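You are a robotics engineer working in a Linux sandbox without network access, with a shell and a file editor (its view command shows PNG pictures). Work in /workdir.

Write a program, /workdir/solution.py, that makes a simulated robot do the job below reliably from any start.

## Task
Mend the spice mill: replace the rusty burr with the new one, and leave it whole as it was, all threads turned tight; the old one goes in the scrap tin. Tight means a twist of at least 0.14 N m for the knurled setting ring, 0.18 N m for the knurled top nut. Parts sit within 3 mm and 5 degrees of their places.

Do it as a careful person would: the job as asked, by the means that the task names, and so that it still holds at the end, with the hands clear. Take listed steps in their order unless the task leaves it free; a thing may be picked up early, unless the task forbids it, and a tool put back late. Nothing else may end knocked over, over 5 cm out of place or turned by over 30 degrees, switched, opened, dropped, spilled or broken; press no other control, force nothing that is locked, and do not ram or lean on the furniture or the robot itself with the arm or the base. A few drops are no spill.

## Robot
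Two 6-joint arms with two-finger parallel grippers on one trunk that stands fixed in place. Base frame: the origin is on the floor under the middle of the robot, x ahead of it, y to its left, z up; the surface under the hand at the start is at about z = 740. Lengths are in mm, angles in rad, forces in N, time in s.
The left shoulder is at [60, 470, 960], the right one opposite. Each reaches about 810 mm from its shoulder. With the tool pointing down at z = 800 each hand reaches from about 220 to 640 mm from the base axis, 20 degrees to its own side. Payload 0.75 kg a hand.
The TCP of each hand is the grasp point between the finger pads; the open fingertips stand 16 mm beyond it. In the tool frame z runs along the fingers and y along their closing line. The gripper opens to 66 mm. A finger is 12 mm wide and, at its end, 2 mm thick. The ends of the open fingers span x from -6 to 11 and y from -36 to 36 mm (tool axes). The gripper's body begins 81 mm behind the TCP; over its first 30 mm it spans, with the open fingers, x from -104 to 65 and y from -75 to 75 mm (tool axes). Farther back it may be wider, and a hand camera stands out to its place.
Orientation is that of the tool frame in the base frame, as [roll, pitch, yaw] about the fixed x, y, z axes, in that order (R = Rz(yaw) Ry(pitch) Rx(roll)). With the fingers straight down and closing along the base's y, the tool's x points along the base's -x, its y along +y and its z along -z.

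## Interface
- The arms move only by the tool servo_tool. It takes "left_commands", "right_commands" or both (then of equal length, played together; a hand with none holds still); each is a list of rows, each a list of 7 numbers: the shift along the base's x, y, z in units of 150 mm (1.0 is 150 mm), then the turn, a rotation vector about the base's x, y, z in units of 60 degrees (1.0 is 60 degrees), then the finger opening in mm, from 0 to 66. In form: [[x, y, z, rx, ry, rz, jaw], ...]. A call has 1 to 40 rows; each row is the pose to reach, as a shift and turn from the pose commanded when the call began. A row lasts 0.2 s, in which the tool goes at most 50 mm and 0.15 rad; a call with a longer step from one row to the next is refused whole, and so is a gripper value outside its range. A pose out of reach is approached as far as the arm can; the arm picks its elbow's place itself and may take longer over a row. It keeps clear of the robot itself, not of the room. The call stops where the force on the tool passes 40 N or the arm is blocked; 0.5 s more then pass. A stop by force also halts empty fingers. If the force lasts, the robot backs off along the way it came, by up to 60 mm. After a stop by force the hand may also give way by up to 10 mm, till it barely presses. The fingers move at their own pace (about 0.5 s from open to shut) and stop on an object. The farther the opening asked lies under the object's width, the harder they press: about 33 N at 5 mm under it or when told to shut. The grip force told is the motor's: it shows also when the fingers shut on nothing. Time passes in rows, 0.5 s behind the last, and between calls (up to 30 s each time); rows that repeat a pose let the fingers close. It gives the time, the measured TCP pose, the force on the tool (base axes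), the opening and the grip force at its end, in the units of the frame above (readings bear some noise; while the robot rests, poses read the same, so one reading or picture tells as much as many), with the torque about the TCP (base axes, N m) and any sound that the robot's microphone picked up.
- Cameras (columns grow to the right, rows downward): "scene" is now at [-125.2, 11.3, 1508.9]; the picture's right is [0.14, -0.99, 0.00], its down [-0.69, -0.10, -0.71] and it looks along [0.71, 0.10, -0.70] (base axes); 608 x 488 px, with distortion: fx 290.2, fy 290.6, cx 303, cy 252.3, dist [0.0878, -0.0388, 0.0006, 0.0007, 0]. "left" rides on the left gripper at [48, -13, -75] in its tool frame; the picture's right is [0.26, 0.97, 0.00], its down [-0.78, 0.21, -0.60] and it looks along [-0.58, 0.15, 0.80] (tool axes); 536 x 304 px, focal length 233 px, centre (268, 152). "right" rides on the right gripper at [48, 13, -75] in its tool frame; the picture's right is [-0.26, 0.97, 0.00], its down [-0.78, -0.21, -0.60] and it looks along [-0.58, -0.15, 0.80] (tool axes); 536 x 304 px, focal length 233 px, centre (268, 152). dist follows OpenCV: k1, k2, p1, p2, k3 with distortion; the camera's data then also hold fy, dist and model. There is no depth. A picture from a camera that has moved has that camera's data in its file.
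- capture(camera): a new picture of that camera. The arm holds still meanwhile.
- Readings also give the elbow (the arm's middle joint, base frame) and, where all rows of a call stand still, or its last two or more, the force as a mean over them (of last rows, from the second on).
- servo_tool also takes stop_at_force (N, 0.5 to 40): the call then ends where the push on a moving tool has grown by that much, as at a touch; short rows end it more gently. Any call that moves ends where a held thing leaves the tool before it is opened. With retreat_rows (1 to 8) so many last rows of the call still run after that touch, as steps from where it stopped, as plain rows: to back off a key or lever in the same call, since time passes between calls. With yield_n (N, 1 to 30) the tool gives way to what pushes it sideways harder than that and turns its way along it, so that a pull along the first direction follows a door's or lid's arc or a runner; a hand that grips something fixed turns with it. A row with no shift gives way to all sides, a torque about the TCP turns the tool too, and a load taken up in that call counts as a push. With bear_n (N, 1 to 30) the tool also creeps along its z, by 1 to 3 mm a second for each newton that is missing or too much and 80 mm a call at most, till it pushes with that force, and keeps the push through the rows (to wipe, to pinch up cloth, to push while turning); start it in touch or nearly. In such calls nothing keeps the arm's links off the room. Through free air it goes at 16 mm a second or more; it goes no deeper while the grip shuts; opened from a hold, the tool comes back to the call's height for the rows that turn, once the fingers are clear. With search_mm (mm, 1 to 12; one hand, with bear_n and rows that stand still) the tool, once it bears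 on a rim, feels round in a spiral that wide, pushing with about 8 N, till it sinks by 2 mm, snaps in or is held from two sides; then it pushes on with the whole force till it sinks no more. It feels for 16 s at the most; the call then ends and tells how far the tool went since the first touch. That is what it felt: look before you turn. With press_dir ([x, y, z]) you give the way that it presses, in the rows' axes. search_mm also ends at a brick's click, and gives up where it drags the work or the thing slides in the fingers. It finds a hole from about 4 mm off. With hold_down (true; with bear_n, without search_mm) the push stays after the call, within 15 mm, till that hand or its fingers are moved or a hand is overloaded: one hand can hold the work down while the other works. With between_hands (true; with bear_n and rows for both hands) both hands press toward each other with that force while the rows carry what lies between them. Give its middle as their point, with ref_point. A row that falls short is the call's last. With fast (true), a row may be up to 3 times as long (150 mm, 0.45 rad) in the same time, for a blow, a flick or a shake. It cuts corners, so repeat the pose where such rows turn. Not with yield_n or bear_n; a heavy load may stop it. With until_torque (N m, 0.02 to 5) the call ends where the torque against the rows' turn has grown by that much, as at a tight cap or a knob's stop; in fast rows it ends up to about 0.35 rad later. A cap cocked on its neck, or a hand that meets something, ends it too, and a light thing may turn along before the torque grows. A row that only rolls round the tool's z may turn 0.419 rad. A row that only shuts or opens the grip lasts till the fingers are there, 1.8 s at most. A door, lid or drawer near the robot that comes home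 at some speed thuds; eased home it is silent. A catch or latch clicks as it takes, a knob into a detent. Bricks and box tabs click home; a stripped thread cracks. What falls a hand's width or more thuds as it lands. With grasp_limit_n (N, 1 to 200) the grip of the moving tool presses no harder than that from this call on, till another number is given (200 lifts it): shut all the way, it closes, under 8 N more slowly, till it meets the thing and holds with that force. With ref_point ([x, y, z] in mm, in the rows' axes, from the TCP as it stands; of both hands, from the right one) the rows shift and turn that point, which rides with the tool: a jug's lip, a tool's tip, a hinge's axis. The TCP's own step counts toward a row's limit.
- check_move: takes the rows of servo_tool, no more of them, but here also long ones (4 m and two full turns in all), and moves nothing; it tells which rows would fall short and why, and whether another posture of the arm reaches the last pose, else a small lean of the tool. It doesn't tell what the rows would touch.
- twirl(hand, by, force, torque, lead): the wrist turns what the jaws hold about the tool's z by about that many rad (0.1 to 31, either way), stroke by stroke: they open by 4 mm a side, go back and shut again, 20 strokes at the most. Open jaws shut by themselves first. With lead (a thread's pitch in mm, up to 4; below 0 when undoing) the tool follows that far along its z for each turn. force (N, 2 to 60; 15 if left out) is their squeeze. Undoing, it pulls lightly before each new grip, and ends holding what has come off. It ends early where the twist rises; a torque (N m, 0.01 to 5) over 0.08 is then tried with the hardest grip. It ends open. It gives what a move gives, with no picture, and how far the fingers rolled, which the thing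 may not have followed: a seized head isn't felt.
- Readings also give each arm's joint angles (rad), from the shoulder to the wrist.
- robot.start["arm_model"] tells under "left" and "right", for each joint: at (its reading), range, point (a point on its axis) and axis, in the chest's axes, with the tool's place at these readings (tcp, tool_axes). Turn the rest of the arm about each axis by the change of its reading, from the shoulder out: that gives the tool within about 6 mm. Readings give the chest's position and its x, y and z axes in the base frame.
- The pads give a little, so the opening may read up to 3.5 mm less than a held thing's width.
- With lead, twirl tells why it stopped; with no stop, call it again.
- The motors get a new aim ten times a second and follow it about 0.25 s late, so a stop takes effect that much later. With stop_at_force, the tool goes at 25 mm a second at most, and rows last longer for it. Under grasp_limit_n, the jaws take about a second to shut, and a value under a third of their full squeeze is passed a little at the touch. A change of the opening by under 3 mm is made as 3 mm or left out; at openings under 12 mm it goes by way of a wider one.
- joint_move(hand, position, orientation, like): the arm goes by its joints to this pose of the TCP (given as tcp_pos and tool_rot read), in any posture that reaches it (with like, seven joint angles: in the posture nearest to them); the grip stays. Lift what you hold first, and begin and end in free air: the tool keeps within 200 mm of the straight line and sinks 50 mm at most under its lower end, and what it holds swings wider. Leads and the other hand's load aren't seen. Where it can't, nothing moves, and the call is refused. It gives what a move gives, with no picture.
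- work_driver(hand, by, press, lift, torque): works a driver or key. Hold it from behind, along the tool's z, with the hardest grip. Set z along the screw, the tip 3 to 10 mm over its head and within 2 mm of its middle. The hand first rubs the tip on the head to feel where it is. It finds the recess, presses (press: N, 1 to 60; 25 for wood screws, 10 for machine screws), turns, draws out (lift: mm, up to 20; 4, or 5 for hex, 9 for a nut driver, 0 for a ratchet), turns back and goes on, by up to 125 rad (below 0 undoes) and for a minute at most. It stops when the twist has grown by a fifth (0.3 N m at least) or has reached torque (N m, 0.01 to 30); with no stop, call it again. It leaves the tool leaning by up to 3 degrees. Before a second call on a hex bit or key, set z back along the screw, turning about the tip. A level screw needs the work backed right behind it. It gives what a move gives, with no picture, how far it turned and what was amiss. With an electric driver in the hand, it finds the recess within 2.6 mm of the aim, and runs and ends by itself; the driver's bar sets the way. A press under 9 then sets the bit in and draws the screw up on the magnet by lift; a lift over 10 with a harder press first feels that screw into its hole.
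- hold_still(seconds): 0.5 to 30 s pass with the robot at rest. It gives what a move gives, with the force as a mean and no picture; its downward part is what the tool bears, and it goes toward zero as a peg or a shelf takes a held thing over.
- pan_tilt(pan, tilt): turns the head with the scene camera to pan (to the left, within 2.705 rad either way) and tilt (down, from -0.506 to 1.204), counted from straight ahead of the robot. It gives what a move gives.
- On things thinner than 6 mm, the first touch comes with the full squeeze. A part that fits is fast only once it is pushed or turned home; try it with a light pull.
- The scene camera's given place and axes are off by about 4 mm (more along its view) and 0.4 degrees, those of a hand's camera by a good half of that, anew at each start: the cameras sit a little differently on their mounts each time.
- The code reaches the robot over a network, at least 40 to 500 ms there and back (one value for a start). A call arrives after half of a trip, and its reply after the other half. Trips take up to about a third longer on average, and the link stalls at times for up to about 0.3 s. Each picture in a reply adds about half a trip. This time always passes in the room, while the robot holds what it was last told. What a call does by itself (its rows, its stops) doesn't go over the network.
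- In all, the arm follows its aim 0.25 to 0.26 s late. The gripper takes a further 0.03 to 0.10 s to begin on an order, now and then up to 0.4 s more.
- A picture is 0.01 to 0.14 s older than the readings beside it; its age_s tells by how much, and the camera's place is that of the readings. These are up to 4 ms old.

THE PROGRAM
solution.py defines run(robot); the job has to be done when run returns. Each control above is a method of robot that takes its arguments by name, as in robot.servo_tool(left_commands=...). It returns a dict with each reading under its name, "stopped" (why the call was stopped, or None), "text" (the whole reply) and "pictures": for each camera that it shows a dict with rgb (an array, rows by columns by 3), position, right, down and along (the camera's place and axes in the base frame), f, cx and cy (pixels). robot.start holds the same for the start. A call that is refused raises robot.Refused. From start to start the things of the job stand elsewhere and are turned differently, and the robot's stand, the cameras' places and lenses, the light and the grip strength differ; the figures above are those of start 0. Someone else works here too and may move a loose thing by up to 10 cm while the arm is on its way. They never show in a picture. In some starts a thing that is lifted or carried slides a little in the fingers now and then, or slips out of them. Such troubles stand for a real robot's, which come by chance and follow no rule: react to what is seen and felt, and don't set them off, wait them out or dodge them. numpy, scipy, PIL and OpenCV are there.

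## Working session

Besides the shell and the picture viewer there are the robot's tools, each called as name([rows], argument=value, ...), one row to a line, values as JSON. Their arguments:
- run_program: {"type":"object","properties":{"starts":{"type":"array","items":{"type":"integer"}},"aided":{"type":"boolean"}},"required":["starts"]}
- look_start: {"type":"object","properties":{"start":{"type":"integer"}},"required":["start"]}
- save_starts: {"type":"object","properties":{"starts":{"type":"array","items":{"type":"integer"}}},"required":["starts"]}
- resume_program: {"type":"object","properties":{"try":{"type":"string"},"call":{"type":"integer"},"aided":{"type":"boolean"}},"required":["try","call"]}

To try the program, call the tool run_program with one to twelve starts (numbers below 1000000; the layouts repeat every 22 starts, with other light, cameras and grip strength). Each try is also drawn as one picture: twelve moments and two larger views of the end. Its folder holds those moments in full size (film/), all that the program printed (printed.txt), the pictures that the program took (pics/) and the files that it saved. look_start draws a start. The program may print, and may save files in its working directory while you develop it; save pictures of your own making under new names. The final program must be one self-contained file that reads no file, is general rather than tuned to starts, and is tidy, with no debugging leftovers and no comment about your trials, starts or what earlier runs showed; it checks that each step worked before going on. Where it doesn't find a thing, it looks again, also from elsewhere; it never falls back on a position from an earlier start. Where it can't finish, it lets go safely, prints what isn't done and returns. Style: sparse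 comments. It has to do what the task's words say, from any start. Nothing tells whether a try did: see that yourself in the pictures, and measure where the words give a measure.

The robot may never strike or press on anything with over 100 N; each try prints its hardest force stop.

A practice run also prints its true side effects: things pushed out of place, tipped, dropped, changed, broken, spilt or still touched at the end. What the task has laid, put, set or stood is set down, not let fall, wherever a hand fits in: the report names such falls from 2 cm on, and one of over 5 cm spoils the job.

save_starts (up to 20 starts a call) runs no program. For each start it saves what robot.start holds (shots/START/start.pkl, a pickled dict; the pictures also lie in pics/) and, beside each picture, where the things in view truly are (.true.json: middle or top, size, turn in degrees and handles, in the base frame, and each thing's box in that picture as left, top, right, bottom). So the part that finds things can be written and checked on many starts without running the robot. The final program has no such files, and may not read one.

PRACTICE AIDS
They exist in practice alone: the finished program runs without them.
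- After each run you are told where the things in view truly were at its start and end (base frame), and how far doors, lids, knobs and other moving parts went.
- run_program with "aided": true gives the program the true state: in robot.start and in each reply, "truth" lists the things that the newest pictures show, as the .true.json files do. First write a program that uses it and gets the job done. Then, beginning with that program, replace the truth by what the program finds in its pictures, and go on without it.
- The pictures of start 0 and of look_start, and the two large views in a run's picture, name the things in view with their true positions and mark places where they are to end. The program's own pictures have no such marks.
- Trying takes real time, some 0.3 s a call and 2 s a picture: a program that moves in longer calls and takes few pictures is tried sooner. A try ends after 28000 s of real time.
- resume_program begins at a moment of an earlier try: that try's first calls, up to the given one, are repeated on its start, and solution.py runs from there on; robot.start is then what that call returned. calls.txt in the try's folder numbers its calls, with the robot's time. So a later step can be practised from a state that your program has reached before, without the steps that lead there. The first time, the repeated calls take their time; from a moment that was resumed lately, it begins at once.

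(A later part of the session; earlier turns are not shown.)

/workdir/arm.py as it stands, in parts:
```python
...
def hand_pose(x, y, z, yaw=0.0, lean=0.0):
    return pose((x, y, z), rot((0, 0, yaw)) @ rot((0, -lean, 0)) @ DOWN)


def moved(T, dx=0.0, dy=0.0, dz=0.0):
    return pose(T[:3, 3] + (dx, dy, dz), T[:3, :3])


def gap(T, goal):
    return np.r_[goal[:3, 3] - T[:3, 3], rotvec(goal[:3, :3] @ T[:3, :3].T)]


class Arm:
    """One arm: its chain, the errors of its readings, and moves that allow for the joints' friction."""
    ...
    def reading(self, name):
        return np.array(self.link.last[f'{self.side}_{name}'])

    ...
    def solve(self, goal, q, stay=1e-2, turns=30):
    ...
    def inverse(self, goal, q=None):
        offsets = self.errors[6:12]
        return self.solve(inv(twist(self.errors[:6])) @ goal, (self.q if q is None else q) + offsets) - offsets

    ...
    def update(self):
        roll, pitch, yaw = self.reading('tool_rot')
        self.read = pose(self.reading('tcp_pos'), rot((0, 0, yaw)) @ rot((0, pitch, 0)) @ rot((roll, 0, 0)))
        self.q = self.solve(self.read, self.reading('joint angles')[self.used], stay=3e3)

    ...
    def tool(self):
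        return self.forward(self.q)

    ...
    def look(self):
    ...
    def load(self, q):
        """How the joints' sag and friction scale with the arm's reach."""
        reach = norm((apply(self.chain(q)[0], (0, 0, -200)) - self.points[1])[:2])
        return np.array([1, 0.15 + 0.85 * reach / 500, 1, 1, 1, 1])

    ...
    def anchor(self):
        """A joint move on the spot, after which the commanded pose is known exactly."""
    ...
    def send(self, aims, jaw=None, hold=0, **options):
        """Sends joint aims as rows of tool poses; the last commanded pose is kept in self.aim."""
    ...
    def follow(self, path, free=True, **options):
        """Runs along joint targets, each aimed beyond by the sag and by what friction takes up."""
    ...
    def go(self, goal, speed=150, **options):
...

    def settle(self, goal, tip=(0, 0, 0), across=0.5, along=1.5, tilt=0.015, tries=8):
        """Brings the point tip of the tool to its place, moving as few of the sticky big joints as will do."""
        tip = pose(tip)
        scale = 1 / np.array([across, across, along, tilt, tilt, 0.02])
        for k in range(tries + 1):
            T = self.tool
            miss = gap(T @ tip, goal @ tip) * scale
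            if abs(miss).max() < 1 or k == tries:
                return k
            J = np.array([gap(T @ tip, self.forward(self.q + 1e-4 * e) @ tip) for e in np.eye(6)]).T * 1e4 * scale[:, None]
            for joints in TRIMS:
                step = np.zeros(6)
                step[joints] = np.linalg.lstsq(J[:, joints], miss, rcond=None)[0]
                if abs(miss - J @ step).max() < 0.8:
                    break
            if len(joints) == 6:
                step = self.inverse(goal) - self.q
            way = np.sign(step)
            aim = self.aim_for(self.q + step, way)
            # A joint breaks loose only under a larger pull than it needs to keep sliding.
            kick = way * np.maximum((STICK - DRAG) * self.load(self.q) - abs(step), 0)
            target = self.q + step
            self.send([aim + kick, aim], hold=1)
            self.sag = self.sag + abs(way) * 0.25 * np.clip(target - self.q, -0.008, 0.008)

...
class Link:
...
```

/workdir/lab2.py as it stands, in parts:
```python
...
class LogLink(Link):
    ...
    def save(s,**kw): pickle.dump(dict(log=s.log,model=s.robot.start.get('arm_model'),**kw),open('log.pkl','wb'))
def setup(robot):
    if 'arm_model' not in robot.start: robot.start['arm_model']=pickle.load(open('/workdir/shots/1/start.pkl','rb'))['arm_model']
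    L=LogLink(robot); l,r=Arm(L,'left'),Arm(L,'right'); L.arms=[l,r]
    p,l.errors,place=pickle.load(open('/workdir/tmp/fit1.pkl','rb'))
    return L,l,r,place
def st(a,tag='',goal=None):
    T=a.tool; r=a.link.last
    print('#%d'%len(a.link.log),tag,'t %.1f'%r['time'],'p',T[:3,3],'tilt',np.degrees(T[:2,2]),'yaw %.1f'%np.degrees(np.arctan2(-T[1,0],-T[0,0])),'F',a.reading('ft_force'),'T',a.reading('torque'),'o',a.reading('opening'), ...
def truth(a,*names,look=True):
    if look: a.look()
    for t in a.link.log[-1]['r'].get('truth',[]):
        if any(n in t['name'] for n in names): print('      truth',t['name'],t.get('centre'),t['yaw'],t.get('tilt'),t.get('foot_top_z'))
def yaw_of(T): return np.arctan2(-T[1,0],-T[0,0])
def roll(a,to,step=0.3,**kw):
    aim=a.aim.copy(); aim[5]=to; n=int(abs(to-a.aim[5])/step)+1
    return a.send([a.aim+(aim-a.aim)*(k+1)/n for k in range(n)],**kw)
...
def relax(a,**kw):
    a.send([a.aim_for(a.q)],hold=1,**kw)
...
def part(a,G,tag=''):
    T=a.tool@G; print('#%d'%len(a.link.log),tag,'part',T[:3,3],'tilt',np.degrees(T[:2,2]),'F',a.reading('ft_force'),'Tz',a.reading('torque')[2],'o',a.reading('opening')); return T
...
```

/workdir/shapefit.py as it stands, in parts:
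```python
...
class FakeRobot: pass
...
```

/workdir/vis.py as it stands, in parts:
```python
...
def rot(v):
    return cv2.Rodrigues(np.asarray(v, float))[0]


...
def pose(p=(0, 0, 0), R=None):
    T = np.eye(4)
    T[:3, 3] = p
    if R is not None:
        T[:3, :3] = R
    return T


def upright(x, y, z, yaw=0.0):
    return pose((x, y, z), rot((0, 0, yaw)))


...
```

```bash
cd /workdir && cat > t3.py <<'E'
from shapefit import *
import sys
D=pickle.load(open(sys.argv[1]+'/log.pkl','rb'))
R=FakeRobot(); R.start=dict(D['log'][0]['last'],arm_model=D['model']); L=Link(R); a=Arm(L,'left'); L.arms=[a]
C=None; I=lambda v:' '.join('%4d'%x for x in np.round(1000*np.array(v)))
for i,l in enumerate(D['log']):
    if l['name']=='joint_move' and l['kw']['hand']=='left':
        r,p,y=l['kw']['orientation']; C=pose(l['kw']['position'],rot((0,0,y))@rot((0,p,0))@rot((r,0,0))); L.last=l['last']; a.update(); c=a.solve(C,a.q,stay=0); continue
    if l['name']!='servo_tool' or 'left_commands' not in l['kw'] or C is None: continue
    q0=a.q; j0=a.reading('joint angles')[a.used]; L.last=l['last']; a.update(); cs=[c]
    for row in np.array(l['kw']['left_commands']):
        Cn=pose(C[:3,3]+row[:3]*150,rot(row[3:6]*np.radians(60))@C[:3,:3]); cs.append(a.solve(Cn,cs[-1],stay=0,turns=60))
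    C=Cn; c=cs[-1]
    if int(sys.argv[2])<=i<int(sys.argv[3]): print('%3d n%d'%(i,len(cs)-1),'first-q0',I((cs[1]-q0)[:5]),'| last-q0',I((c-q0)[:5]),'| dq',I((a.q-q0)[:5]),'| dj',I((a.reading('joint angles')[a.used]-j0)[:5]),'| lag',I((c-a.q)[:5]))
E
python3 t3.py runs/013_start1 15 72;echo; python3 t3.py runs/012_start1 3 17
```

```text
 15 n4 first-q0  -31   63 -144    8   55 | last-q0  -95  346 -660   22  286 | dq  -90  363 -649   19  294 | dj  -90  361 -649   19  292 | lag   -5  -17  -11    3   -8
 17 n2 first-q0   -5 -130  167    2  -82 | last-q0   -7 -204  304    3 -147 | dq   -2 -159  289    2 -129 | dj   -2 -157  288    2 -128 | lag   -6  -45   15    1  -18
 18 n3 first-q0   -2  -26   18    1  -19 | last-q0   -3  -22   43    1  -51 | dq    0   -5   40    2  -40 | dj    0   -5   40    2  -42 | lag   -4  -17    4   -2  -11
 19 n3 first-q0   -1   -7   -4   -8  -13 | last-q0   -1   -7   -4   -8  -13 | dq    0   10    1   -7   -8 | dj    0    9    2   -7   -7 | lag    0  -16   -5   -1   -5
 20 n3 first-q0   -1  -48   -4    8  -10 | last-q0   -1  -44   -4    2   -7 | dq    0   -7    1    5   -2 | dj    0   -7    0    5   -1 | lag    0  -37   -5   -3   -5
 21 n3 first-q0   -1   -7   -4   -7  -10 | last-q0   -1   -9   -4   -5   -6 | dq    0    7    0   -5    0 | dj    0    7    2   -5    0 | lag   -1  -16   -4    0   -6
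 22 n3 first-q0   -1  -48   -4   -7  -11 | last-q0   -1  -44   -4   -1   -7 | dq    0   -7    1   -4   -3 | dj    0   -7    0   -4   -4 | lag   -1  -37   -5    3   -4
 23 n4 first-q0   -1   -5   -4    1   -2 | last-q0   -1    3   -4    1   -2 | dq   -1   15    7    3   -1 | dj    0   14    7    2    0 | lag    0  -11  -12   -2   -1
 25 n3 first-q0   -2  -47  -28    4   16 | last-q0   -3  -60  -61    7   50 | dq   -1  -20  -41    7   52 | dj    0  -19  -41    7   51 | lag   -3  -39  -20    0   -2
 26 n1 first-q0   -3  -10    8   -1  -18 | last-q0   -3  -10    8   -1  -18 | dq    1    1   24   -1  -25 | dj    0    0   25    0  -25 | lag   -4  -11  -16    0    7
 27 n3 first-q0   -1  -47   -8   -6  -14 | last-q0   -1  -47   -8   -4  -14 | dq   -1   -9    0   -3  -10 | dj    0   -9    0   -4  -10 | lag    0  -38   -8   -1   -4
 28 n3 first-q0   -3   -6   -6    2   -7 | last-q0   -5    8   -8    4  -13 | dq    0   12   10    0  -18 | dj    0   12    7    0  -16 | lag   -5   -4  -17    4    5
 29 n3 first-q0   -1   -6   -8   -6  -10 | last-q0   -1   -7   -8   -4   -5 | dq    0    4    5    0   -7 | dj    0    4    7    0   -7 | lag   -1  -11  -13   -4    1
 30 n3 first-q0   -1  -26   -8   -7   -1 | last-q0   -1  -26   -8   -5   -1 | dq    0    0    0   -4    7 | dj    0    0    0   -3    5 | lag    0  -26   -8   -1   -7
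 31 n3 first-q0   -1  -26   -8    0   -9 | last-q0   -1  -26   -8    0   -9 | dq    0   -1    1    0   -2 | dj    0    0   -2    0    0 | lag   -1  -25   -9    0   -8
 32 n3 first-q0   -1  -26   -8    0  -10 | last-q0   -1  -26   -8    0  -10 | dq    0    1   -2   -3   -2 | dj    0    0    0   -4   -3 | lag   -1  -27   -6    3   -8
 33 n4 first-q0   -1   -4   -8    0   -3 | last-q0   -1    4   -8    0   -3 | dq    0    4    1    0   -5 | dj    0    3    2    0   -5 | lag   -1    0   -9    0    2
 34 n13 first-q0   -1    0   -9   -5   -3 | last-q0   -1    0   -9    0    2 | dq    0    4   -7    0    5 | dj    0    4   -7   -1    5 | lag   -1   -4   -2    0   -3
 35 n13 first-q0   -1   -4   -2   -5   -8 | last-q0   -1   -4   -2    0   -3 | dq    0    0    0    0    0 | dj    0    1    0    1    0 | lag   -1   -4   -2    0   -3
 37 n2 first-q0   -3  -47  -35    6   26 | last-q0   -4  -54  -55   11   54 | dq   -1  -12  -38    7   53 | dj    0  -14  -39    7   52 | lag   -3  -42  -17    4    1
 38 n1 first-q0   -3  -30   11    4  -15 | last-q0   -3  -30   11    4  -15 | dq    0   -2   17    2  -16 | dj    0    0   16    2  -15 | lag   -4  -29   -6    2    1
 39 n2 first-q0    1   -7    6    1  -16 | last-q0    1   -1   12    1  -28 | dq    0   12   21   -1  -23 | dj    0   13   21   -2  -23 | lag    1  -13   -9    2   -5
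 40 n3 first-q0   -1  -46  -10    7  -14 | last-q0   -1  -43  -10    4  -14 | dq   -1   -2    0    6   -9 | dj    0   -2    0    6   -9 | lag    0  -40  -10   -2   -5
 41 n4 first-q0   -1   -4  -10   -1   -3 | last-q0   -1    4  -10   -1   -3 | dq    0    7   -7   -2    6 | dj    0    7   -7   -2    5 | lag   -1   -3   -2    1   -9
 42 n13 first-q0   -1   -3   -2   -4  -14 | last-q0   -1   -3   -2    1   -9 | dq   -1    1   -2    0   -2 | dj   -2    2    0    2   -1 | lag    0   -5   -1    1   -7
 43 n13 first-q0    0   -5   -1   -4  -12 | last-q0    0   -5   -1    1   -7 | dq   -1    1    0    2   -6 | dj    0    0    0    1   -7 | lag    1   -6    0   -1   -1
 45 n2 first-q0    1  -51  -32   -4   25 | last-q0    1  -60  -47   -6   51 | dq    0  -23  -26   -4   50 | dj    0  -23  -28   -3   52 | lag    1  -38  -21   -2    1
 46 n1 first-q0    3   -8    7    0  -15 | last-q0    3   -8    7    0  -15 | dq    0    1   11    0  -13 | dj    0    2   12    0  -14 | lag    2   -9   -4   -1   -2
 47 n3 first-q0    1  -22   12   -1  -16 | last-q0    1  -18   35   -1  -40 | dq    0    1   33    0  -33 | dj    0    0   32    0  -33 | lag    1  -19    1   -1   -7
 48 n3 first-q0   -1   -6  -10    6  -11 | last-q0   -1   -8  -10    2   -5 | dq    0    4    3    0   -7 | dj    0    5    3    0   -7 | lag    0  -12  -12    2    2
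 49 n3 first-q0   -1  -26  -10    7    7 | last-q0   -1  -26  -10    3    4 | dq    0    0    0    4    2 | dj   -2    0    0    3    3 | lag    0  -26  -10   -1    2
 50 n4 first-q0   -1   -4  -10   -1   -1 | last-q0   -1    4  -10   -1   -1 | dq    0    7   -7    2    2 | dj    0    5   -5    2    0 | lag    0   -3   -3   -3   -2
 51 n13 first-q0    0   -3   -3   -7   -7 | last-q0    0   -3   -3   -3   -2 | dq   -1   10    5   -2  -11 | dj   -1   11    4   -2  -10 | lag    1  -13   -8   -1    8
 53 n3 first-q0    2  -47  -34   -3   22 | last-q0    4  -60  -67   -6   63 | dq    0  -20  -47   -3   61 | dj    1  -20  -48   -3   63 | lag    4  -40  -20   -3    2
 54 n1 first-q0    6  -12    8   -2  -14 | last-q0    6  -12    8   -2  -14 | dq    1    1   12   -3  -13 | dj    0    0   13   -4  -14 | lag    5  -12   -4    1   -1
 55 n3 first-q0   -1  -26  -10    6   -1 | last-q0   -1  -26  -10    5   -1 | dq    0    1    2    0    0 | dj    0    0    1    0    0 | lag    0  -27  -11    5    0
 56 n3 first-q0   -1  -26  -10    7   -1 | last-q0   -1  -26  -10    6   -1 | dq    0    0   -1    0    0 | dj    0    0    0    2    0 | lag    0  -26   -9    6   -1
 57 n3 first-q0   -1  -26  -10    9   -1 | last-q0   -1  -26  -10    8   -1 | dq    0    0    0    0    0 | dj    0    0    0    0    0 | lag   -1  -26   -9    8   -1
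 58 n3 first-q0   -1  -26  -10   10   -1 | last-q0   -1  -26  -10    9   -1 | dq    0   -1    1   11    0 | dj    0    0    0   11    0 | lag   -1  -25  -11   -2    0
 59 n3 first-q0   -1  -26  -10   -6   -1 | last-q0   -1  -26  -10   -6   -1 | dq    0    0    0    0    0 | dj    0    0    0    0    0 | lag    0  -26  -10   -6   -1
 60 n3 first-q0   -1  -26  -10   -8   -1 | last-q0   -1  -26  -10   -8   -1 | dq    0    0    0  -10    0 | dj    0    0    0  -11    0 | lag   -1  -26  -10    2   -1
 61 n3 first-q0   -1  -26  -10    1   -9 | last-q0   -1  -26  -10    1   -7 | dq    0    0   -1    0    3 | dj    0    0    0    0    3 | lag   -1  -26   -9    1  -10
 62 n3 first-q0   -1  -26  -10    1  -11 | last-q0   -1  -26  -10    1  -11 | dq   -1    0    0    1  -11 | dj    0    0    0    2  -12 | lag    0  -26   -9    0    0
 63 n3 first-q0   -3  -10    7    1  -11 | last-q0   -5   -5   20    1  -26 | dq    1    3   31    1  -29 | dj    2    4   32    0  -28 | lag   -5   -7  -11    1    3
 64 n3 first-q0   -1  -26  -10   -8   -9 | last-q0   -1  -26  -10   -8   -8 | dq   -1    1    1   -1   -6 | dj   -2    0    2   -2   -7 | lag    0  -27  -10   -7   -2
 65 n3 first-q0   -1  -26  -10   -8   -1 | last-q0   -1  -26  -10   -8   -1 | dq    0    0    0    0    0 | dj    0   -2    0    0    0 | lag    0  -26  -10   -8   -1
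 66 n3 first-q0   -1  -26  -10   -9   -1 | last-q0   -1  -26  -10   -9   -1 | dq    0    0    1   -9    2 | dj    0    0    0   -9    2 | lag   -1  -26  -10    1   -3
 67 n3 first-q0   -1  -26  -10    6   -9 | last-q0   -1  -26  -10    3   -5 | dq    0    0    0    7   -4 | dj    0    0    0    7   -4 | lag   -1  -26  -10   -4   -1
 68 n4 first-q0   -1   -4  -10   -2    0 | last-q0   -1    4  -10   -2    0 | dq    2   11    4   -4   -4 | dj    2   11    5   -1   -5 | lag   -2   -6  -13    2    3
 70 n5 first-q0   -1   -5   19   -1  -30 | last-q0   -1   32   86    4 -136 | dq   -1   41   92    5 -133 | dj    0   40   92    3 -132 | lag    0   -9   -6   -1   -3
 71 n6 first-q0    0   -4    8   -2  -21 | last-q0    1   47   43   -2 -108 | dq   -1   52   46    2  -94 | dj    0   52   46    2  -95 | lag    2   -6   -3   -3  -14

  3 n2 first-q0    6    1   52   -1  -60 | last-q0    8   10   96   -3 -116 | dq    0   14  106    0 -116 | dj    2   14  107   -2 -117 | lag    8   -4  -10   -3    0
  4 n3 first-q0    0  -16  -16   11  -10 | last-q0    0  -16  -16   11  -10 | dq    1    1    4   10  -13 | dj    0    0    3   12  -14 | lag   -1  -17  -19    1    3
  5 n3 first-q0    0  -35  -16   -7   11 | last-q0    0  -35  -16   -3    7 | dq    0   -6    2   -5    1 | dj   -2   -5    2   -5    3 | lag    0  -29  -18    2    5
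  6 n4 first-q0    3    2    6   -1  -16 | last-q0    7   24   34   -7  -64 | dq    0   28   46   -4  -69 | dj    2   28   47   -5  -71 | lag    6   -4  -12   -3    5
  7 n3 first-q0    0  -16  -19   11   -4 | last-q0    0  -16  -19   11   -2 | dq    0   -1   -3   12   -3 | dj    0    0   -3   12   -2 | lag    0  -15  -16   -1    1
  8 n3 first-q0    0  -16  -19   -8    3 | last-q0    0  -16  -19   -6    3 | dq    0    1   -3   -3    4 | dj    0    0   -4   -2    3 | lag    0  -17  -16   -3    0
  9 n3 first-q0    0    1  -19   -9   11 | last-q0    0   -2  -19   -3    7 | dq    1   10   -5   -9   10 | dj    0    9   -3   -9    9 | lag   -1  -12  -14    6   -3
 10 n3 first-q0    0  -38  -19   11   -9 | last-q0    0  -38  -19    9   -5 | dq    0   -3   -6    9   -4 | dj    0   -2   -9    9   -2 | lag    0  -34  -13    0   -2
 11 n3 first-q0    0  -21  -19   -7   10 | last-q0    0  -21  -19   -3   10 | dq   -1    1   -1   -2    6 | dj    0    0    0   -3    6 | lag    1  -22  -17   -1    4
 12 n3 first-q0    8  -21  -19  -12    9 | last-q0    8  -21  -19  -12    7 | dq    1    0   -1  -12    3 | dj    0    0    0  -11    1 | lag    7  -21  -18   -1    4
 13 n3 first-q0    2   -4  -19   11   10 | last-q0    2   -8  -19   11    5 | dq    0    5   -6   11    1 | dj    2    5   -5   11    0 | lag    2  -13  -13    0    4
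 14 n3 first-q0   10  -23  -19  -12   11 | last-q0    8  -23  -19  -12   11 | dq    3    0   -4  -11    4 | dj    1    0   -4  -11    6 | lag    5  -23  -15   -1    7
 15 n2 first-q0    2  -23  -19    0    3 | last-q0    2  -23  -19    0    3 | dq    0    0    0    0    3 | dj    0    0   -2    0    3 | lag    2  -23  -19    0    0
 16 n2 first-q0    2  -23  -19    0    0 | last-q0    2  -23  -19    0    0 | dq    0   -1    0   -2    6 | dj    0    0    0   -2    3 | lag    2  -22  -19    2   -6
```

```bash
cd /workdir && python3 - <<'E'
s=open('arm.py').read()
a=s.index("    def go("); b=s.index("    def settle(")
s=s[:a]+'''    def go(self, *goals, speed=150, **options):
        path, q, start = [], self.q, self.tool
        for goal in goals:
            way = gap(start, goal)
            count = int(max(norm(way[:3]) / (speed * 0.2), norm(way[3:]) / 0.11)) + 1
            for k in range(1, count + 1):
                q = self.inverse(pose(start[:3, 3] + way[:3] * k / count, rot(way[3:] * k / count) @ start[:3, :3]), q)
                path.append(q)
            start = goal
        return self.follow(path, **options)

'''+s[b:]
open('arm.py','w').write(s)
E
cat >> lab2.py <<'E'
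def peck(a,G,x,y,z,yaw,depth=6,tries=8):
    H=inv(G); bias=np.zeros(2)
    for k in range(tries):
        X,Y=np.array([x,y])+bias
        a.go(upright(X,Y,z+5,yaw)@H,upright(X,Y,z+5,yaw)@H,upright(X,Y,z-depth,yaw)@H,speed=20,free=False)
        T=part(a,G,'peck %d'%k)
        if T[2,3]<z-2.2: return True
        bias+=0.6*(np.array([x,y])-T[:2,3])
def search(a,G,n=6):
    t=a.link.last['time']; a.send([a.aim]*3,bear_n=n,search_mm=4,press_dir=[0,0,-1]); part(a,G,'searched %.1f s'%(a.link.last['time']-t)); a.anchor(); return part(a,G,'anchored')
def fetch(a,x,y,z,yaw,jaw,pyaw,top=800):
    a.go(hand_pose(x,y,top,yaw),jaw=jaw); a.go(hand_pose(x,y,z+1,yaw),speed=60); n=a.settle(hand_pose(x,y,z,yaw),across=1,along=1.5,tries=4); relax(a,jaw=0); st(a,'fetched %d'%n)
    return inv(a.tool)@upright(*a.tool[:2,3],740,pyaw)
E
cat > solution.py <<'E'
import sys,time; sys.path.insert(0,'/workdir')
from lab2 import *
def run(robot):
    L,a,r,(x,y,yaw)=setup(robot); x,y=457.2,97.6
    a.anchor(); a.look(); g=np.radians(37)
    a.go(hand_pose(x,y,950,-0.5),hand_pose(512,274,950,g))
    G=fetch(a,512,274,791,g,42,g,top=850); H=inv(G); truth(a,'hopper')
    a.go(upright(512,274,920,g)@H); a.go(upright(x,y,920,yaw+np.pi)@H); part(a,G,'over'); L.tag='hopperheld'; truth(a,'hopper','body')
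    a.go(upright(x,y,876,yaw+np.pi)@H,speed=60); part(a,G,'near'); truth(a,'hopper'); L.tag=''
    peck(a,G,x,y,859,yaw+np.pi); truth(a,'hopper','body')
    a.go(upright(x,y,820,yaw+np.pi)@H,speed=30,free=False); part(a,G,'seated'); truth(a,'hopper','body')
    relax(a,jaw=42); a.go(hand_pose(x,y,950,yaw+np.pi)); truth(a,'hopper','body')
    a.go(hand_pose(402,328,950,0.5))
    G=fetch(a,402,328,758.5,-0.5,54,0); H=inv(G); truth(a,'ring')
    a.go(upright(402,328,925,0)@H); a.go(upright(x,y,922,0)@H); roll(a,2.7); w=yaw_of(a.tool)+0.5
    a.go(upright(x+1.5,y+1,906,w)@H,speed=30,free=False); part(a,G,'tip in'); a.go(upright(x+1.5,y+1,899,w)@H,speed=15,free=False); part(a,G,'touch'); truth(a,'ring')
    search(a,G); truth(a,'ring','body')
    a.go(upright(x,y,880,w)@H,speed=20,free=False); part(a,G,'on thread'); truth(a,'ring','body')
    for i in range(7):
        done=roll(a,-2.7,until_torque=0.1); st(a,'turned'); print('   j6',a.q[5]); truth(a,'ring','body','hopper')
        if not done: break
        relax(a,jaw=50); roll(a,2.7,step=0.34); a.send([a.aim],jaw=0)
    for i in range(10):
        if a.aim[5]<-2.9: relax(a,jaw=50); roll(a,0); a.send([a.aim],jaw=0)
        roll(a,a.aim[5]-0.08,hold=1); print('j6 %.3f lag %.0f Tz'%(a.q[5],1000*(a.aim-a.q)[5]),a.reading('torque')[2])
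        if a.reading('torque')[2]>0.33: break
    relax(a,jaw=54); truth(a,'ring','body','hopper'); a.go(moved(a.tool,dz=50))
    L.save()
E
tail -1 runs/013_start1/calls.txt
```

```text
558 815.0 s capture
```

resume_program(try="013_start1", call=558, aided=true)

```text
start 1: the program ran to its end; ended at 927 s after 68 calls; force stops 0; side effects: none; picture: runs/014_start1/film.png
truly, at the start (base frame, mm): spice mill body middle [456.0, 97.0, 826.0], turned -78.0 degrees; new burr middle [387.0, -68.0, 761.0], turned -97.0 degrees; mill hopper middle [457.0, 97.0, 850.0], turned -78.0 degrees; mill crank middle [449.0, 136.0, 907.0], turned -78.0 degrees; knurled setting ring middle [457.0, 97.0, 884.0], turned -78.0 degrees; knurled top nut middle [457.0, 97.0, 910.0], turned -78.0 degrees; rusty burr middle [457.0, 97.0, 827.0], turned -78.0 degrees; scrap tin top [601.0, -96.0, 744.0], turned -104.0 degrees; spare part tray middle [387.0, -68.0, 746.0], turned -97.0 degrees; small yellow t-shirt middle [562.0, 541.0, 774.0], its own corners (two of the hem, then the upper outer ends) [[562.0, 472.0, 742.0], [562.0, 529.0, 741.0], [656.0, 570.0, 741.0], [480.0, 482.0, 745.0]], the middle of its top edge [567.0, 632.0, 741.0], 21% lying open
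truly, at the end (base frame, mm): spice mill body middle [457.0, 98.0, 826.0], turned -78.0 degrees; new burr middle [387.0, -68.0, 761.0], turned -97.0 degrees; mill hopper middle [457.0, 98.0, 850.0], turned 104.0 degrees; mill crank middle [304.0, 279.0, 756.0], turned -76.0 degrees; knurled setting ring middle [457.0, 98.0, 884.0], turned -137.0 degrees; knurled top nut middle [328.0, 379.0, 749.0], turned 87.0 degrees; rusty burr middle [457.0, 98.0, 827.0], turned -66.0 degrees; scrap tin top [601.0, -96.0, 744.0], turned -104.0 degrees; spare part tray middle [387.0, -68.0, 746.0], turned -97.0 degrees; scrap tin middle [601.0, -96.0, 755.0], turned -104.0 degrees; spice mill leaflet middle [786.0, 154.0, 873.0], turned -91.0 degrees
t [-0.75  0.93] F [-0.7 -0.2 -1.2] Tz 0.0 o 35.1
#38 anchored part [456.88  99.89 880.38] tilt [-0.75  0.93] F [-0.9 -0.3 -0.7] Tz 0.02 o 35.1
      truth spice mill body [457.0, 98.0, 826.0] -78.0 0 [740.0, 912.0]
      truth knurled setting ring [457.0, 98.0, 889.0] -135.0 0 [883.0, 895.0]
#40 on thread part [456.87  99.91 880.35] tilt [ 0.29 -0.48] F [-7.6  6.4  0.8] Tz -0.02 o 35.1
      truth spice mill body [457.0, 98.0, 826.0] -78.0 0 [740.0, 912.0]
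      truth knurled setting ring [457.0, 98.0, 889.0] -135.0 0 [883.0, 895.0]
#42 turned t 881.4 p [455.91  98.28 897.73] tilt [-0.3  -0.01] yaw 162.7 F [-4.2  4.9  1.6] T [-0.12  0.15  0.08] o 34.8 32.9
   j6 -2.6903429289544136
      truth spice mill body [457.0, 98.0, 826.0] -78.0 0 [740.0, 912.0]
      truth mill hopper [457.0, 98.0, 850.0] 104.0 0 [822.0, 878.0]
      truth knurled setting ring [457.0, 98.0, 888.0] -84.0 0 [881.0, 894.0]
#47 turned t 893.4 p [457.18  98.2  898.09] tilt [ 0.01 -0.26] yaw 162.8 F [ 1.8 -1.5 -0.8] T [-0.12  0.04  0.07] o 34.2 32.5
   j6 -2.688873010912633
      truth spice mill body [457.0, 98.0, 826.0] -78.0 0 [740.0, 912.0]
      truth mill hopper [457.0, 98.0, 850.0] 104.0 0 [822.0, 878.0]
      truth knurled setting ring [457.0, 98.0, 886.0] -33.0 0 [880.0, 892.0]
#52 turned t 906.9 p [458.54  97.52 897.4 ] tilt [ 0.35 -0.59] yaw 162.8 F [ 1.9 -1.7  0.1] T [-0.05  0.04  0.06] o 34.5 31.8
   j6 -2.690319582194142
      truth spice mill body [457.0, 98.0, 826.0] -78.0 0 [740.0, 912.0]
      truth mill hopper [457.0, 98.0, 850.0] 104.0 0 [822.0, 878.0]
      truth knurled setting ring [457.0, 98.0, 885.0] 22.0 0 [879.0, 891.0]
    > stopped in row 11 (left hand): the torque grew by the amount asked; the commanded pose is now the measured one
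#58 turned t 918.4 p [457.54  97.93 897.29] tilt [ 0.21 -0.52] yaw -34.1 F [ 1.2 -1.2  0.2] T [ 0.2   0.03 -0.06] o 34.8 32.0
   j6 0.15660590320804088
      truth spice mill body [457.0, 98.0, 826.0] -78.0 0 [740.0, 912.0]
      truth mill hopper [457.0, 98.0, 850.0] 104.0 0 [822.0, 878.0]
      truth knurled setting ring [457.0, 98.0, 884.0] -117.0 0 [878.0, 890.0]
j6 0.085 lag -11 Tz 0.19
j6 0.003 lag -9 Tz 0.21
j6 -0.076 lag -10 Tz 0.24
j6 -0.157 lag -9 Tz 0.25
j6 -0.229 lag -16 Tz 0.26
j6 -0.311 lag -15 Tz 0.34
      truth spice mill body [457.0, 98.0, 826.0] -78.0 0 [740.0, 912.0]
      truth mill hopper [457.0, 98.0, 850.0] 104.0 0 [822.0, 878.0]
      truth knurled setting ring [457.0, 98.0, 884.0] -137.0 0 [878.0, 890.0]
```

```bash
cd /workdir; cut -c1-190 runs/014_start1/printed.txt | head -44
```

```text
#10 fetched 4 t 828.8 p [511.71 273.9  791.  ] tilt [-0.34 -0.35] yaw 37.4 F [-0.2  0.1 -0.3] T [-0.06  0.   -0.03] o 23.4 32.9
      truth mill hopper [514.0, 272.0, 768.0] 37.0 0 [740.0, 796.0]
#13 over part [456.92  97.06 916.88] tilt [ 0.01 -0.05] F [-3.7  4.1 -3.1] Tz -0.05 o 23.4
      truth spice mill body [457.0, 98.0, 826.0] -78.0 0 [740.0, 912.0]
      truth mill hopper [456.0, 97.0, 946.0] 102.0 0 [918.0, 974.0]
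#15 near part [455.99  96.14 872.43] tilt [0.33 0.07] F [ 0.6 -0.5 -0.8] Tz 0.02 o 23.4
      truth mill hopper [456.0, 97.0, 901.0] 102.0 0 [873.0, 930.0]
#17 peck 0 part [456.89  97.84 850.77] tilt [ 0.13 -0.31] F [ 0.7  0.  -0.6] Tz 0.01 o 23.4
      truth spice mill body [457.0, 98.0, 826.0] -78.0 0 [740.0, 912.0]
      truth mill hopper [457.0, 97.0, 879.0] 102.0 0 [851.0, 908.0]
#19 seated part [456.65  97.49 818.13] tilt [ 0.2  -0.25] F [-0.1 -0.2 -0.5] Tz 0.03 o 20.4
      truth spice mill body [456.0, 98.0, 826.0] -78.0 0 [740.0, 912.0]
      truth mill hopper [457.0, 99.0, 853.0] 104.0 1 [824.0, 882.0]
      truth spice mill body [456.0, 98.0, 826.0] -78.0 0 [740.0, 912.0]
      truth mill hopper [457.0, 98.0, 850.0] 104.0 0 [822.0, 878.0]
#28 fetched 1 t 853.0 p [401.65 327.62 758.72] tilt [-0.46  0.3 ] yaw -29.2 F [-0.8  1.7 -1. ] T [0.   0.01 0.01] o 35.1 33.1
      truth knurled setting ring [403.0, 327.0, 746.0] 86.0 0 [740.0, 752.0]
#33 tip in part [458.07  96.99 906.19] tilt [-0.17 -0.11] F [ 4.  -3.1 -0.7] Tz 0.04 o 35.1
#34 touch part [459.11  97.36 901.1 ] tilt [-0.35  0.03] F [ 1.2 -0.8  0. ] Tz -0.01 o 35.1
      truth knurled setting ring [459.0, 96.0, 909.0] -135.0 0 [903.0, 916.0]
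    > the left tool went since the first touch: [-2.1, 2.2, -18.5]
    > stopped in row 3 (left hand): it sank and bears again, or is held from two sides; the commanded pose is now the measured one
#37 searched 10.7 s part [456.88  99.89 880.38] tilt [-0.75  0.93] F [-0.7 -0.2 -1.2] Tz 0.0 o 35.1
#38 anchored part [456.88  99.89 880.38] tilt [-0.75  0.93] F [-0.9 -0.3 -0.7] Tz 0.02 o 35.1
      truth spice mill body [457.0, 98.0, 826.0] -78.0 0 [740.0, 912.0]
      truth knurled setting ring [457.0, 98.0, 889.0] -135.0 0 [883.0, 895.0]
#40 on thread part [456.87  99.91 880.35] tilt [ 0.29 -0.48] F [-7.6  6.4  0.8] Tz -0.02 o 35.1
      truth spice mill body [457.0, 98.0, 826.0] -78.0 0 [740.0, 912.0]
      truth knurled setting ring [457.0, 98.0, 889.0] -135.0 0 [883.0, 895.0]
#42 turned t 881.4 p [455.91  98.28 897.73] tilt [-0.3  -0.01] yaw 162.7 F [-4.2  4.9  1.6] T [-0.12  0.15  0.08] o 34.8 32.9
   j6 -2.6903429289544136
      truth spice mill body [457.0, 98.0, 826.0] -78.0 0 [740.0, 912.0]
      truth mill hopper [457.0, 98.0, 850.0] 104.0 0 [822.0, 878.0]
      truth knurled setting ring [457.0, 98.0, 888.0] -84.0 0 [881.0, 894.0]
#47 turned t 893.4 p [457.18  98.2  898.09] tilt [ 0.01 -0.26] yaw 162.8 F [ 1.8 -1.5 -0.8] T [-0.12  0.04  0.07] o 34.2 32.5
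   j6 -2.688873010912633
      truth spice mill body [457.0, 98.0, 826.0] -78.0 0 [740.0, 912.0]
      truth mill hopper [457.0, 98.0, 850.0] 104.0 0 [822.0, 878.0]
      truth knurled setting ring [457.0, 98.0, 886.0] -33.0 0 [880.0, 892.0]
#52 turned t 906.9 p [458.54  97.52 897.4 ] tilt [ 0.35 -0.59] yaw 162.8 F [ 1.9 -1.7  0.1] T [-0.05  0.04  0.06] o 34.5 31.8
   j6 -2.690319582194142
      truth spice mill body [457.0, 98.0, 826.0] -78.0 0 [740.0, 912.0]
      truth mill hopper [457.0, 98.0, 850.0] 104.0 0 [822.0, 878.0]
      truth knurled setting ring [457.0, 98.0, 885.0] 22.0 0 [879.0, 891.0]
```

```bash
cd /workdir && cat > solution.py <<'E'
import sys,time; sys.path.insert(0,'/workdir')
from lab2 import *
def run(robot):
    L,a,r,(x,y,yaw)=setup(robot); x,y=457.2,97.6
    a.anchor(); a.look(); g=np.radians(104)
    a.go(hand_pose(x,y,950,-0.5)); L.tag='ringback'; a.look(); a.go(hand_pose(313,240,930,g)); L.tag='crankpre'
    a.go(hand_pose(313,240,800,g)); a.look(); L.tag=''
    G=fetch(a,312.5,239.5,759.5,g,40,np.radians(-76)); H=inv(G); L.tag='crankheld'; truth(a,'crank')
    a.go(upright(312,240,925,yaw)@H); a.look(); a.go(upright(x,y,920,yaw)@H); part(a,G,'over'); truth(a,'crank','body'); L.tag=''
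    peck(a,G,x,y,901,yaw); truth(a,'crank','body')
    a.go(upright(x,y,888,yaw)@H,speed=20,free=False); part(a,G,'seated'); truth(a,'crank','body')
    relax(a,jaw=40); a.go(hand_pose(x,y,950,g)); L.tag='crankback'; truth(a,'crank','body'); L.tag=''
    a.go(hand_pose(328,379,950,0.0)); a.go(hand_pose(327,380,800,0.0)); L.tag='nutpre'; a.look()
    G=fetch(a,327,380,760,0.0,44,0); H=inv(G); L.tag='nutheld'; truth(a,'nut')
    a.go(upright(328,379,930,0)@H); a.look(); a.go(upright(x,y,925,0)@H); a.look(); roll(a,2.7); w=yaw_of(a.tool); part(a,G,'over'); truth(a,'nut'); L.tag=''
    peck(a,G,x,y,912.5,w,depth=7); truth(a,'nut','crank','body')
    for i in range(12):
        done=roll(a,-2.7,until_torque=0.1); st(a,'turned'); truth(a,'nut','crank')
        if not done: break
        relax(a,jaw=42); roll(a,2.7,step=0.34); a.send([a.aim],jaw=0)
    for i in range(30):
        if a.aim[5]<-2.9: relax(a,jaw=42); roll(a,2); a.send([a.aim],jaw=0)
        roll(a,a.aim[5]-0.15,hold=1); print('j6 %.3f lag %.0f Tz'%(a.q[5],1000*(a.aim-a.q)[5]),a.reading('torque')[2],end=' '); a.look(); print([(t['yaw'],t['tilt']) for t in L.log[-1]['r']['truth'] if any(k in t['name'] for k in('nut','crank','body'))])
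        if 'crack' in L.log[-2]['r']['text']: break
    relax(a,jaw=44); truth(a,'nut','body','crank'); a.go(moved(a.tool,dz=50))
    L.save()
E
tail -1 runs/014_start1/calls.txt
```

```text
626 927.2 s servo_tool
```

resume_program(try="014_start1", call=626, aided=true)

```text
start 1: the program ran to its end; ended at 1096 s after 140 calls; force stops 0; side effects: none; picture: runs/015_start1/film.png
truly, at the start (base frame, mm): spice mill body middle [456.0, 97.0, 826.0], turned -78.0 degrees; new burr middle [387.0, -68.0, 761.0], turned -97.0 degrees; mill hopper middle [457.0, 97.0, 850.0], turned -78.0 degrees; mill crank middle [449.0, 136.0, 907.0], turned -78.0 degrees; knurled setting ring middle [457.0, 97.0, 884.0], turned -78.0 degrees; knurled top nut middle [457.0, 97.0, 910.0], turned -78.0 degrees; rusty burr middle [457.0, 97.0, 827.0], turned -78.0 degrees; scrap tin top [601.0, -96.0, 744.0], turned -104.0 degrees; spare part tray middle [387.0, -68.0, 746.0], turned -97.0 degrees; small yellow t-shirt middle [562.0, 541.0, 774.0], its own corners (two of the hem, then the upper outer ends) [[562.0, 472.0, 742.0], [562.0, 529.0, 741.0], [656.0, 570.0, 741.0], [480.0, 482.0, 745.0]], the middle of its top edge [567.0, 632.0, 741.0], 21% lying open
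truly, at the end (base frame, mm): spice mill body middle [457.0, 98.0, 826.0], turned -78.0 degrees; new burr middle [387.0, -68.0, 761.0], turned -97.0 degrees; mill hopper middle [458.0, 98.0, 850.0], turned 103.0 degrees; mill crank middle [453.0, 138.0, 907.0], turned -84.0 degrees; knurled setting ring middle [458.0, 98.0, 884.0], turned -137.0 degrees; knurled top nut middle [458.0, 98.0, 910.0], turned 118.0 degrees; rusty burr middle [458.0, 98.0, 827.0], turned -67.0 degrees; scrap tin top [601.0, -96.0, 744.0], turned -104.0 degrees; spare part tray middle [387.0, -68.0, 746.0], turned -97.0 degrees; scrap tin middle [601.0, -96.0, 755.0], turned -104.0 degrees; spice mill leaflet middle [786.0, 154.0, 873.0], turned -91.0 degrees
 asked; the commanded pose is now the measured one
#75 turned t 1054.5 p [457.76  98.26 921.73] tilt [-0.36  0.05] yaw 84.6 F [-1.6  1.3 -0.3] T [-0.08 -0.16 -0.1 ] o 24.9 33.5
      truth mill crank [452.0, 137.0, 907.0] -83.0 0 [890.0, 923.0]
      truth knurled top nut [457.0, 98.0, 910.0] 172.0 0 [901.0, 920.0]
j6 2.088 lag -13 Tz 0.2 [(-78.0, 0), (-83.0, 0), (164.0, 0)]
j6 1.943 lag -18 Tz 0.3 [(-78.0, 0), (-83.0, 0), (156.0, 0)]
j6 1.791 lag -16 Tz 0.25 [(-78.0, 0), (-83.0, 0), (149.0, 0)]
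j6 1.635 lag -10 Tz 0.13 [(-78.0, 0), (-83.0, 0), (149.0, 0)]
j6 1.490 lag -15 Tz 0.28 [(-78.0, 0), (-83.0, 0), (147.0, 0)]
j6 1.338 lag -13 Tz 0.31 [(-78.0, 0), (-83.0, 0), (140.0, 0)]
j6 1.193 lag -18 Tz 0.43 [(-78.0, 0), (-83.0, 0), (132.0, 0)]
j6 1.044 lag -19 Tz 0.46 [(-78.0, 0), (-83.0, 0), (125.0, 0)]
j6 0.894 lag -19 Tz 0.44 [(-78.0, 0), (-83.0, 0), (118.0, 0)]
j6 0.743 lag -18 Tz 0.26 [(-78.0, 0), (-83.0, 0), (118.0, 0)]
j6 0.591 lag -16 Tz 0.18 [(-78.0, 0), (-83.0, 0), (118.0, 0)]
j6 0.442 lag -17 Tz 0.32 [(-78.0, 0), (-83.0, 0), (118.0, 0)]
j6 0.297 lag -22 Tz 0.37 [(-78.0, 0), (-84.0, 0), (118.0, 0)]
j6 0.139 lag -14 Tz 0.26 [(-78.0, 0), (-83.0, 0), (118.0, 0)]
j6 -0.008 lag -17 Tz 0.43 [(-78.0, 0), (-84.0, 0), (118.0, 0)]
j6 -0.166 lag -9 Tz 0.08 [(-78.0, 0), (-84.0, 0), (118.0, 0)]
j6 -0.320 lag -5 Tz 0.02 [(-78.0, 1), (-84.0, 1), (118.0, 1)]
j6 -0.474 lag -1 Tz -0.13 [(-78.0, 1), (-84.0, 1), (118.0, 1)]
    > stopped in row 2 (left hand): the held thing left the tool; the commanded pose is now the measured one
j6 -0.623 lag -0 Tz 0.0 [(-78.0, 0), (-84.0, 0), (118.0, 0)]
j6 -0.764 lag -9 Tz 0.07 [(-78.0, 0), (-84.0, 0), (118.0, 0)]
j6 -0.919 lag -5 Tz -0.01 [(-78.0, 0), (-84.0, 0), (118.0, 0)]
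j6 -1.069 lag -5 Tz 0.06 [(-78.0, 0), (-84.0, 0), (118.0, 0)]
j6 -1.219 lag -4 Tz -0.01 [(-78.0, 0), (-84.0, 0), (118.0, 0)]
j6 -1.367 lag -6 Tz 0.04 [(-78.0, 0), (-84.0, 0), (118.0, 0)]
j6 -1.513 lag -11 Tz 0.0 [(-78.0, 0), (-84.0, 0), (118.0, 0)]
j6 -1.665 lag -8 Tz 0.04 [(-78.0, 0), (-84.0, 0), (118.0, 0)]
j6 -1.819 lag -5 Tz -0.01 [(-78.0, 0), (-84.0, 0), (118.0, 0)]
j6 -1.965 lag -8 Tz 0.02 [(-78.0, 0), (-84.0, 0), (118.0, 0)]
j6 -2.118 lag -5 Tz 0.02 [(-78.0, 0), (-84.0, 0), (118.0, 0)]
j6 -2.268 lag -5 Tz 0.03 [(-78.0, 0), (-84.0, 0), (118.0, 0)]
      truth spice mill body [458.0, 91.0, 829.0] -78.0 5 [738.0, 920.0]
      truth mill crank [456.0, 124.0, 913.0] -84.0 5 [892.0, 934.0]
      truth knurled top nut [460.0, 84.0, 914.0] 118.0 5 [903.0, 924.0]
```

```bash
cd /workdir; cut -c1-190 runs/015_start1/printed.txt | head -70
```

```text
#11 fetched 1 t 942.3 p [312.67 238.99 759.02] tilt [ 0.02 -0.11] yaw 103.7 F [0.2 0.  0.1] T [-0.01  0.01  0.05] o 21.9 33.2
      truth mill crank [305.0, 279.0, 757.0] -75.0 0 [740.0, 773.0]
#15 over part [458.26  98.65 916.7 ] tilt [ 0.34 -0.09] F [-2.8  2.2 -1.5] Tz -0.01 o 21.9
      truth spice mill body [457.0, 98.0, 826.0] -78.0 0 [740.0, 912.0]
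      truth mill crank [449.0, 139.0, 937.0] -77.0 0 [920.0, 953.0]
#17 peck 0 part [458.17  98.76 898.19] tilt [-0.14  0.08] F [-0.3  1.1  9.9] Tz 0.02 o 21.9
      truth spice mill body [457.0, 98.0, 826.0] -78.0 0 [740.0, 912.0]
      truth mill crank [448.0, 139.0, 917.0] -77.0 0 [901.0, 934.0]
#19 seated part [458.41  98.51 898.19] tilt [-0.39  0.33] F [-3.9  2.1 13.5] Tz -0.02 o 21.9
      truth spice mill body [457.0, 98.0, 826.0] -78.0 0 [740.0, 912.0]
      truth mill crank [449.0, 139.0, 917.0] -77.0 1 [900.0, 934.0]
      truth spice mill body [457.0, 98.0, 826.0] -78.0 0 [740.0, 912.0]
      truth mill crank [448.0, 139.0, 903.0] -77.0 16 [873.0, 933.0]
#29 fetched 0 t 962.8 p [326.85 380.41 761.26] tilt [-0.06 -0.29] yaw 0.2 F [-0.1 -0.1 -0.6] T [ 0.04 -0.06 -0.03] o 24.9 32.9
      truth knurled top nut [328.0, 379.0, 749.0] 87.0 0 [740.0, 759.0]
#35 over part [457.91  96.77 920.34] tilt [0.62 0.12] F [ 0.   0.1 -0.2] Tz 0.0 o 24.9
      truth knurled top nut [458.0, 95.0, 933.0] -163.0 1 [924.0, 943.0]
#37 peck 0 part [457.24  99.24 905.53] tilt [ 0.35 -0.32] F [-0.3  0.8  8.8] Tz 0.03 o 24.9
      truth spice mill body [457.0, 98.0, 826.0] -78.0 0 [740.0, 912.0]
      truth mill crank [448.0, 139.0, 901.0] -78.0 16 [871.0, 930.0]
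      truth knurled top nut [458.0, 97.0, 918.0] -162.0 0 [909.0, 928.0]
#39 turned t 977.0 p [455.94  98.06 923.88] tilt [-0.17  0.21] yaw 162.6 F [-1.4  1.4  3.3] T [-0.21 -0.01  0.05] o 24.9 32.4
      truth mill crank [448.0, 138.0, 903.0] -78.0 10 [877.0, 928.0]
      truth knurled top nut [457.0, 98.0, 916.0] -112.0 0 [906.0, 925.0]
#44 turned t 987.7 p [457.39  97.91 925.3 ] tilt [ 0.13 -0.17] yaw 163.0 F [ 0.8 -1.5  0.3] T [-0.24  0.    0.04] o 24.3 32.9
      truth mill crank [448.0, 138.0, 904.0] -78.0 9 [879.0, 928.0]
      truth knurled top nut [457.0, 98.0, 915.0] -61.0 0 [906.0, 924.0]
#49 turned t 1000.1 p [456.18  98.12 923.28] tilt [-0.22  0.12] yaw 162.5 F [-0.7  0.8 -1. ] T [-0.03  0.04  0.08] o 24.6 33.0
      truth mill crank [448.0, 138.0, 904.0] -78.0 7 [881.0, 927.0]
      truth knurled top nut [457.0, 98.0, 914.0] -8.0 0 [905.0, 923.0]
#54 turned t 1011.5 p [456.19  98.02 923.58] tilt [-0.22  0.12] yaw 162.6 F [1.1 0.5 0.1] T [-0.09  0.14  0.1 ] o 24.9 32.6
      truth mill crank [450.0, 138.0, 905.0] -80.0 5 [884.0, 926.0]
      truth knurled top nut [457.0, 98.0, 913.0] 43.0 0 [904.0, 922.0]
#59 turned t 1022.0 p [455.82  98.07 922.84] tilt [-0.45  0.29] yaw 162.7 F [-0.3  0.8 -0.9] T [ 0.07 -0.03  0.08] o 24.6 33.0
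      truth mill crank [452.0, 138.0, 905.0] -83.0 3 [886.0, 925.0]
      truth knurled top nut [457.0, 98.0, 912.0] 94.0 0 [903.0, 921.0]
#64 turned t 1034.3 p [456.46  98.03 923.22] tilt [-0.51  0.08] yaw 163.0 F [ 0.6  0.5 -0.4] T [-0.09  0.13  0.03] o 24.3 33.2
      truth mill crank [452.0, 138.0, 906.0] -83.0 2 [888.0, 924.0]
      truth knurled top nut [457.0, 98.0, 911.0] 146.0 0 [902.0, 921.0]
#69 turned t 1046.0 p [456.42  98.09 921.4 ] tilt [-0.68  0.13] yaw 162.9 F [ 1.7 -0.3  0.1] T [0.14 0.05 0.11] o 24.9 32.9
      truth mill crank [452.0, 137.0, 907.0] -83.0 0 [890.0, 923.0]
      truth knurled top nut [457.0, 98.0, 911.0] -161.0 0 [901.0, 920.0]
    > stopped in row 3 (left hand): the torque grew by the amount asked; the commanded pose is now the measured one
#75 turned t 1054.5 p [457.76  98.26 921.73] tilt [-0.36  0.05] yaw 84.6 F [-1.6  1.3 -0.3] T [-0.08 -0.16 -0.1 ] o 24.9 33.5
      truth mill crank [452.0, 137.0, 907.0] -83.0 0 [890.0, 923.0]
      truth knurled top nut [457.0, 98.0, 910.0] 172.0 0 [901.0, 920.0]
j6 2.088 lag -13 Tz 0.2 [(-78.0, 0), (-83.0, 0), (164.0, 0)]
j6 1.943 lag -18 Tz 0.3 [(-78.0, 0), (-83.0, 0), (156.0, 0)]
j6 1.791 lag -16 Tz 0.25 [(-78.0, 0), (-83.0, 0), (149.0, 0)]
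j6 1.635 lag -10 Tz 0.13 [(-78.0, 0), (-83.0, 0), (149.0, 0)]
j6 1.490 lag -15 Tz 0.28 [(-78.0, 0), (-83.0, 0), (147.0, 0)]
j6 1.338 lag -13 Tz 0.31 [(-78.0, 0), (-83.0, 0), (140.0, 0)]
j6 1.193 lag -18 Tz 0.43 [(-78.0, 0), (-83.0, 0), (132.0, 0)]
j6 1.044 lag -19 Tz 0.46 [(-78.0, 0), (-83.0, 0), (125.0, 0)]
j6 0.894 lag -19 Tz 0.44 [(-78.0, 0), (-83.0, 0), (118.0, 0)]
j6 0.743 lag -18 Tz 0.26 [(-78.0, 0), (-83.0, 0), (118.0, 0)]
j6 0.591 lag -16 Tz 0.18 [(-78.0, 0), (-83.0, 0), (118.0, 0)]
j6 0.442 lag -17 Tz 0.32 [(-78.0, 0), (-83.0, 0), (118.0, 0)]
j6 0.297 lag -22 Tz 0.37 [(-78.0, 0), (-84.0, 0), (118.0, 0)]
j6 0.139 lag -14 Tz 0.26 [(-78.0, 0), (-83.0, 0), (118.0, 0)]
j6 -0.008 lag -17 Tz 0.43 [(-78.0, 0), (-84.0, 0), (118.0, 0)]
j6 -0.166 lag -9 Tz 0.08 [(-78.0, 0), (-84.0, 0), (118.0, 0)]
j6 -0.320 lag -5 Tz 0.02 [(-78.0, 1), (-84.0, 1), (118.0, 1)]
j6 -0.474 lag -1 Tz -0.13 [(-78.0, 1), (-84.0, 1), (118.0, 1)]
    > stopped in row 2 (left hand): the held thing left the tool; the commanded pose is now the measured one
j6 -0.623 lag -0 Tz 0.0 [(-78.0, 0), (-84.0, 0), (118.0, 0)]
j6 -0.764 lag -9 Tz 0.07 [(-78.0, 0), (-84.0, 0), (118.0, 0)]
j6 -0.919 lag -5 Tz -0.01 [(-78.0, 0), (-84.0, 0), (118.0, 0)]
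j6 -1.069 lag -5 Tz 0.06 [(-78.0, 0), (-84.0, 0), (118.0, 0)]
j6 -1.219 lag -4 Tz -0.01 [(-78.0, 0), (-84.0, 0), (118.0, 0)]
```

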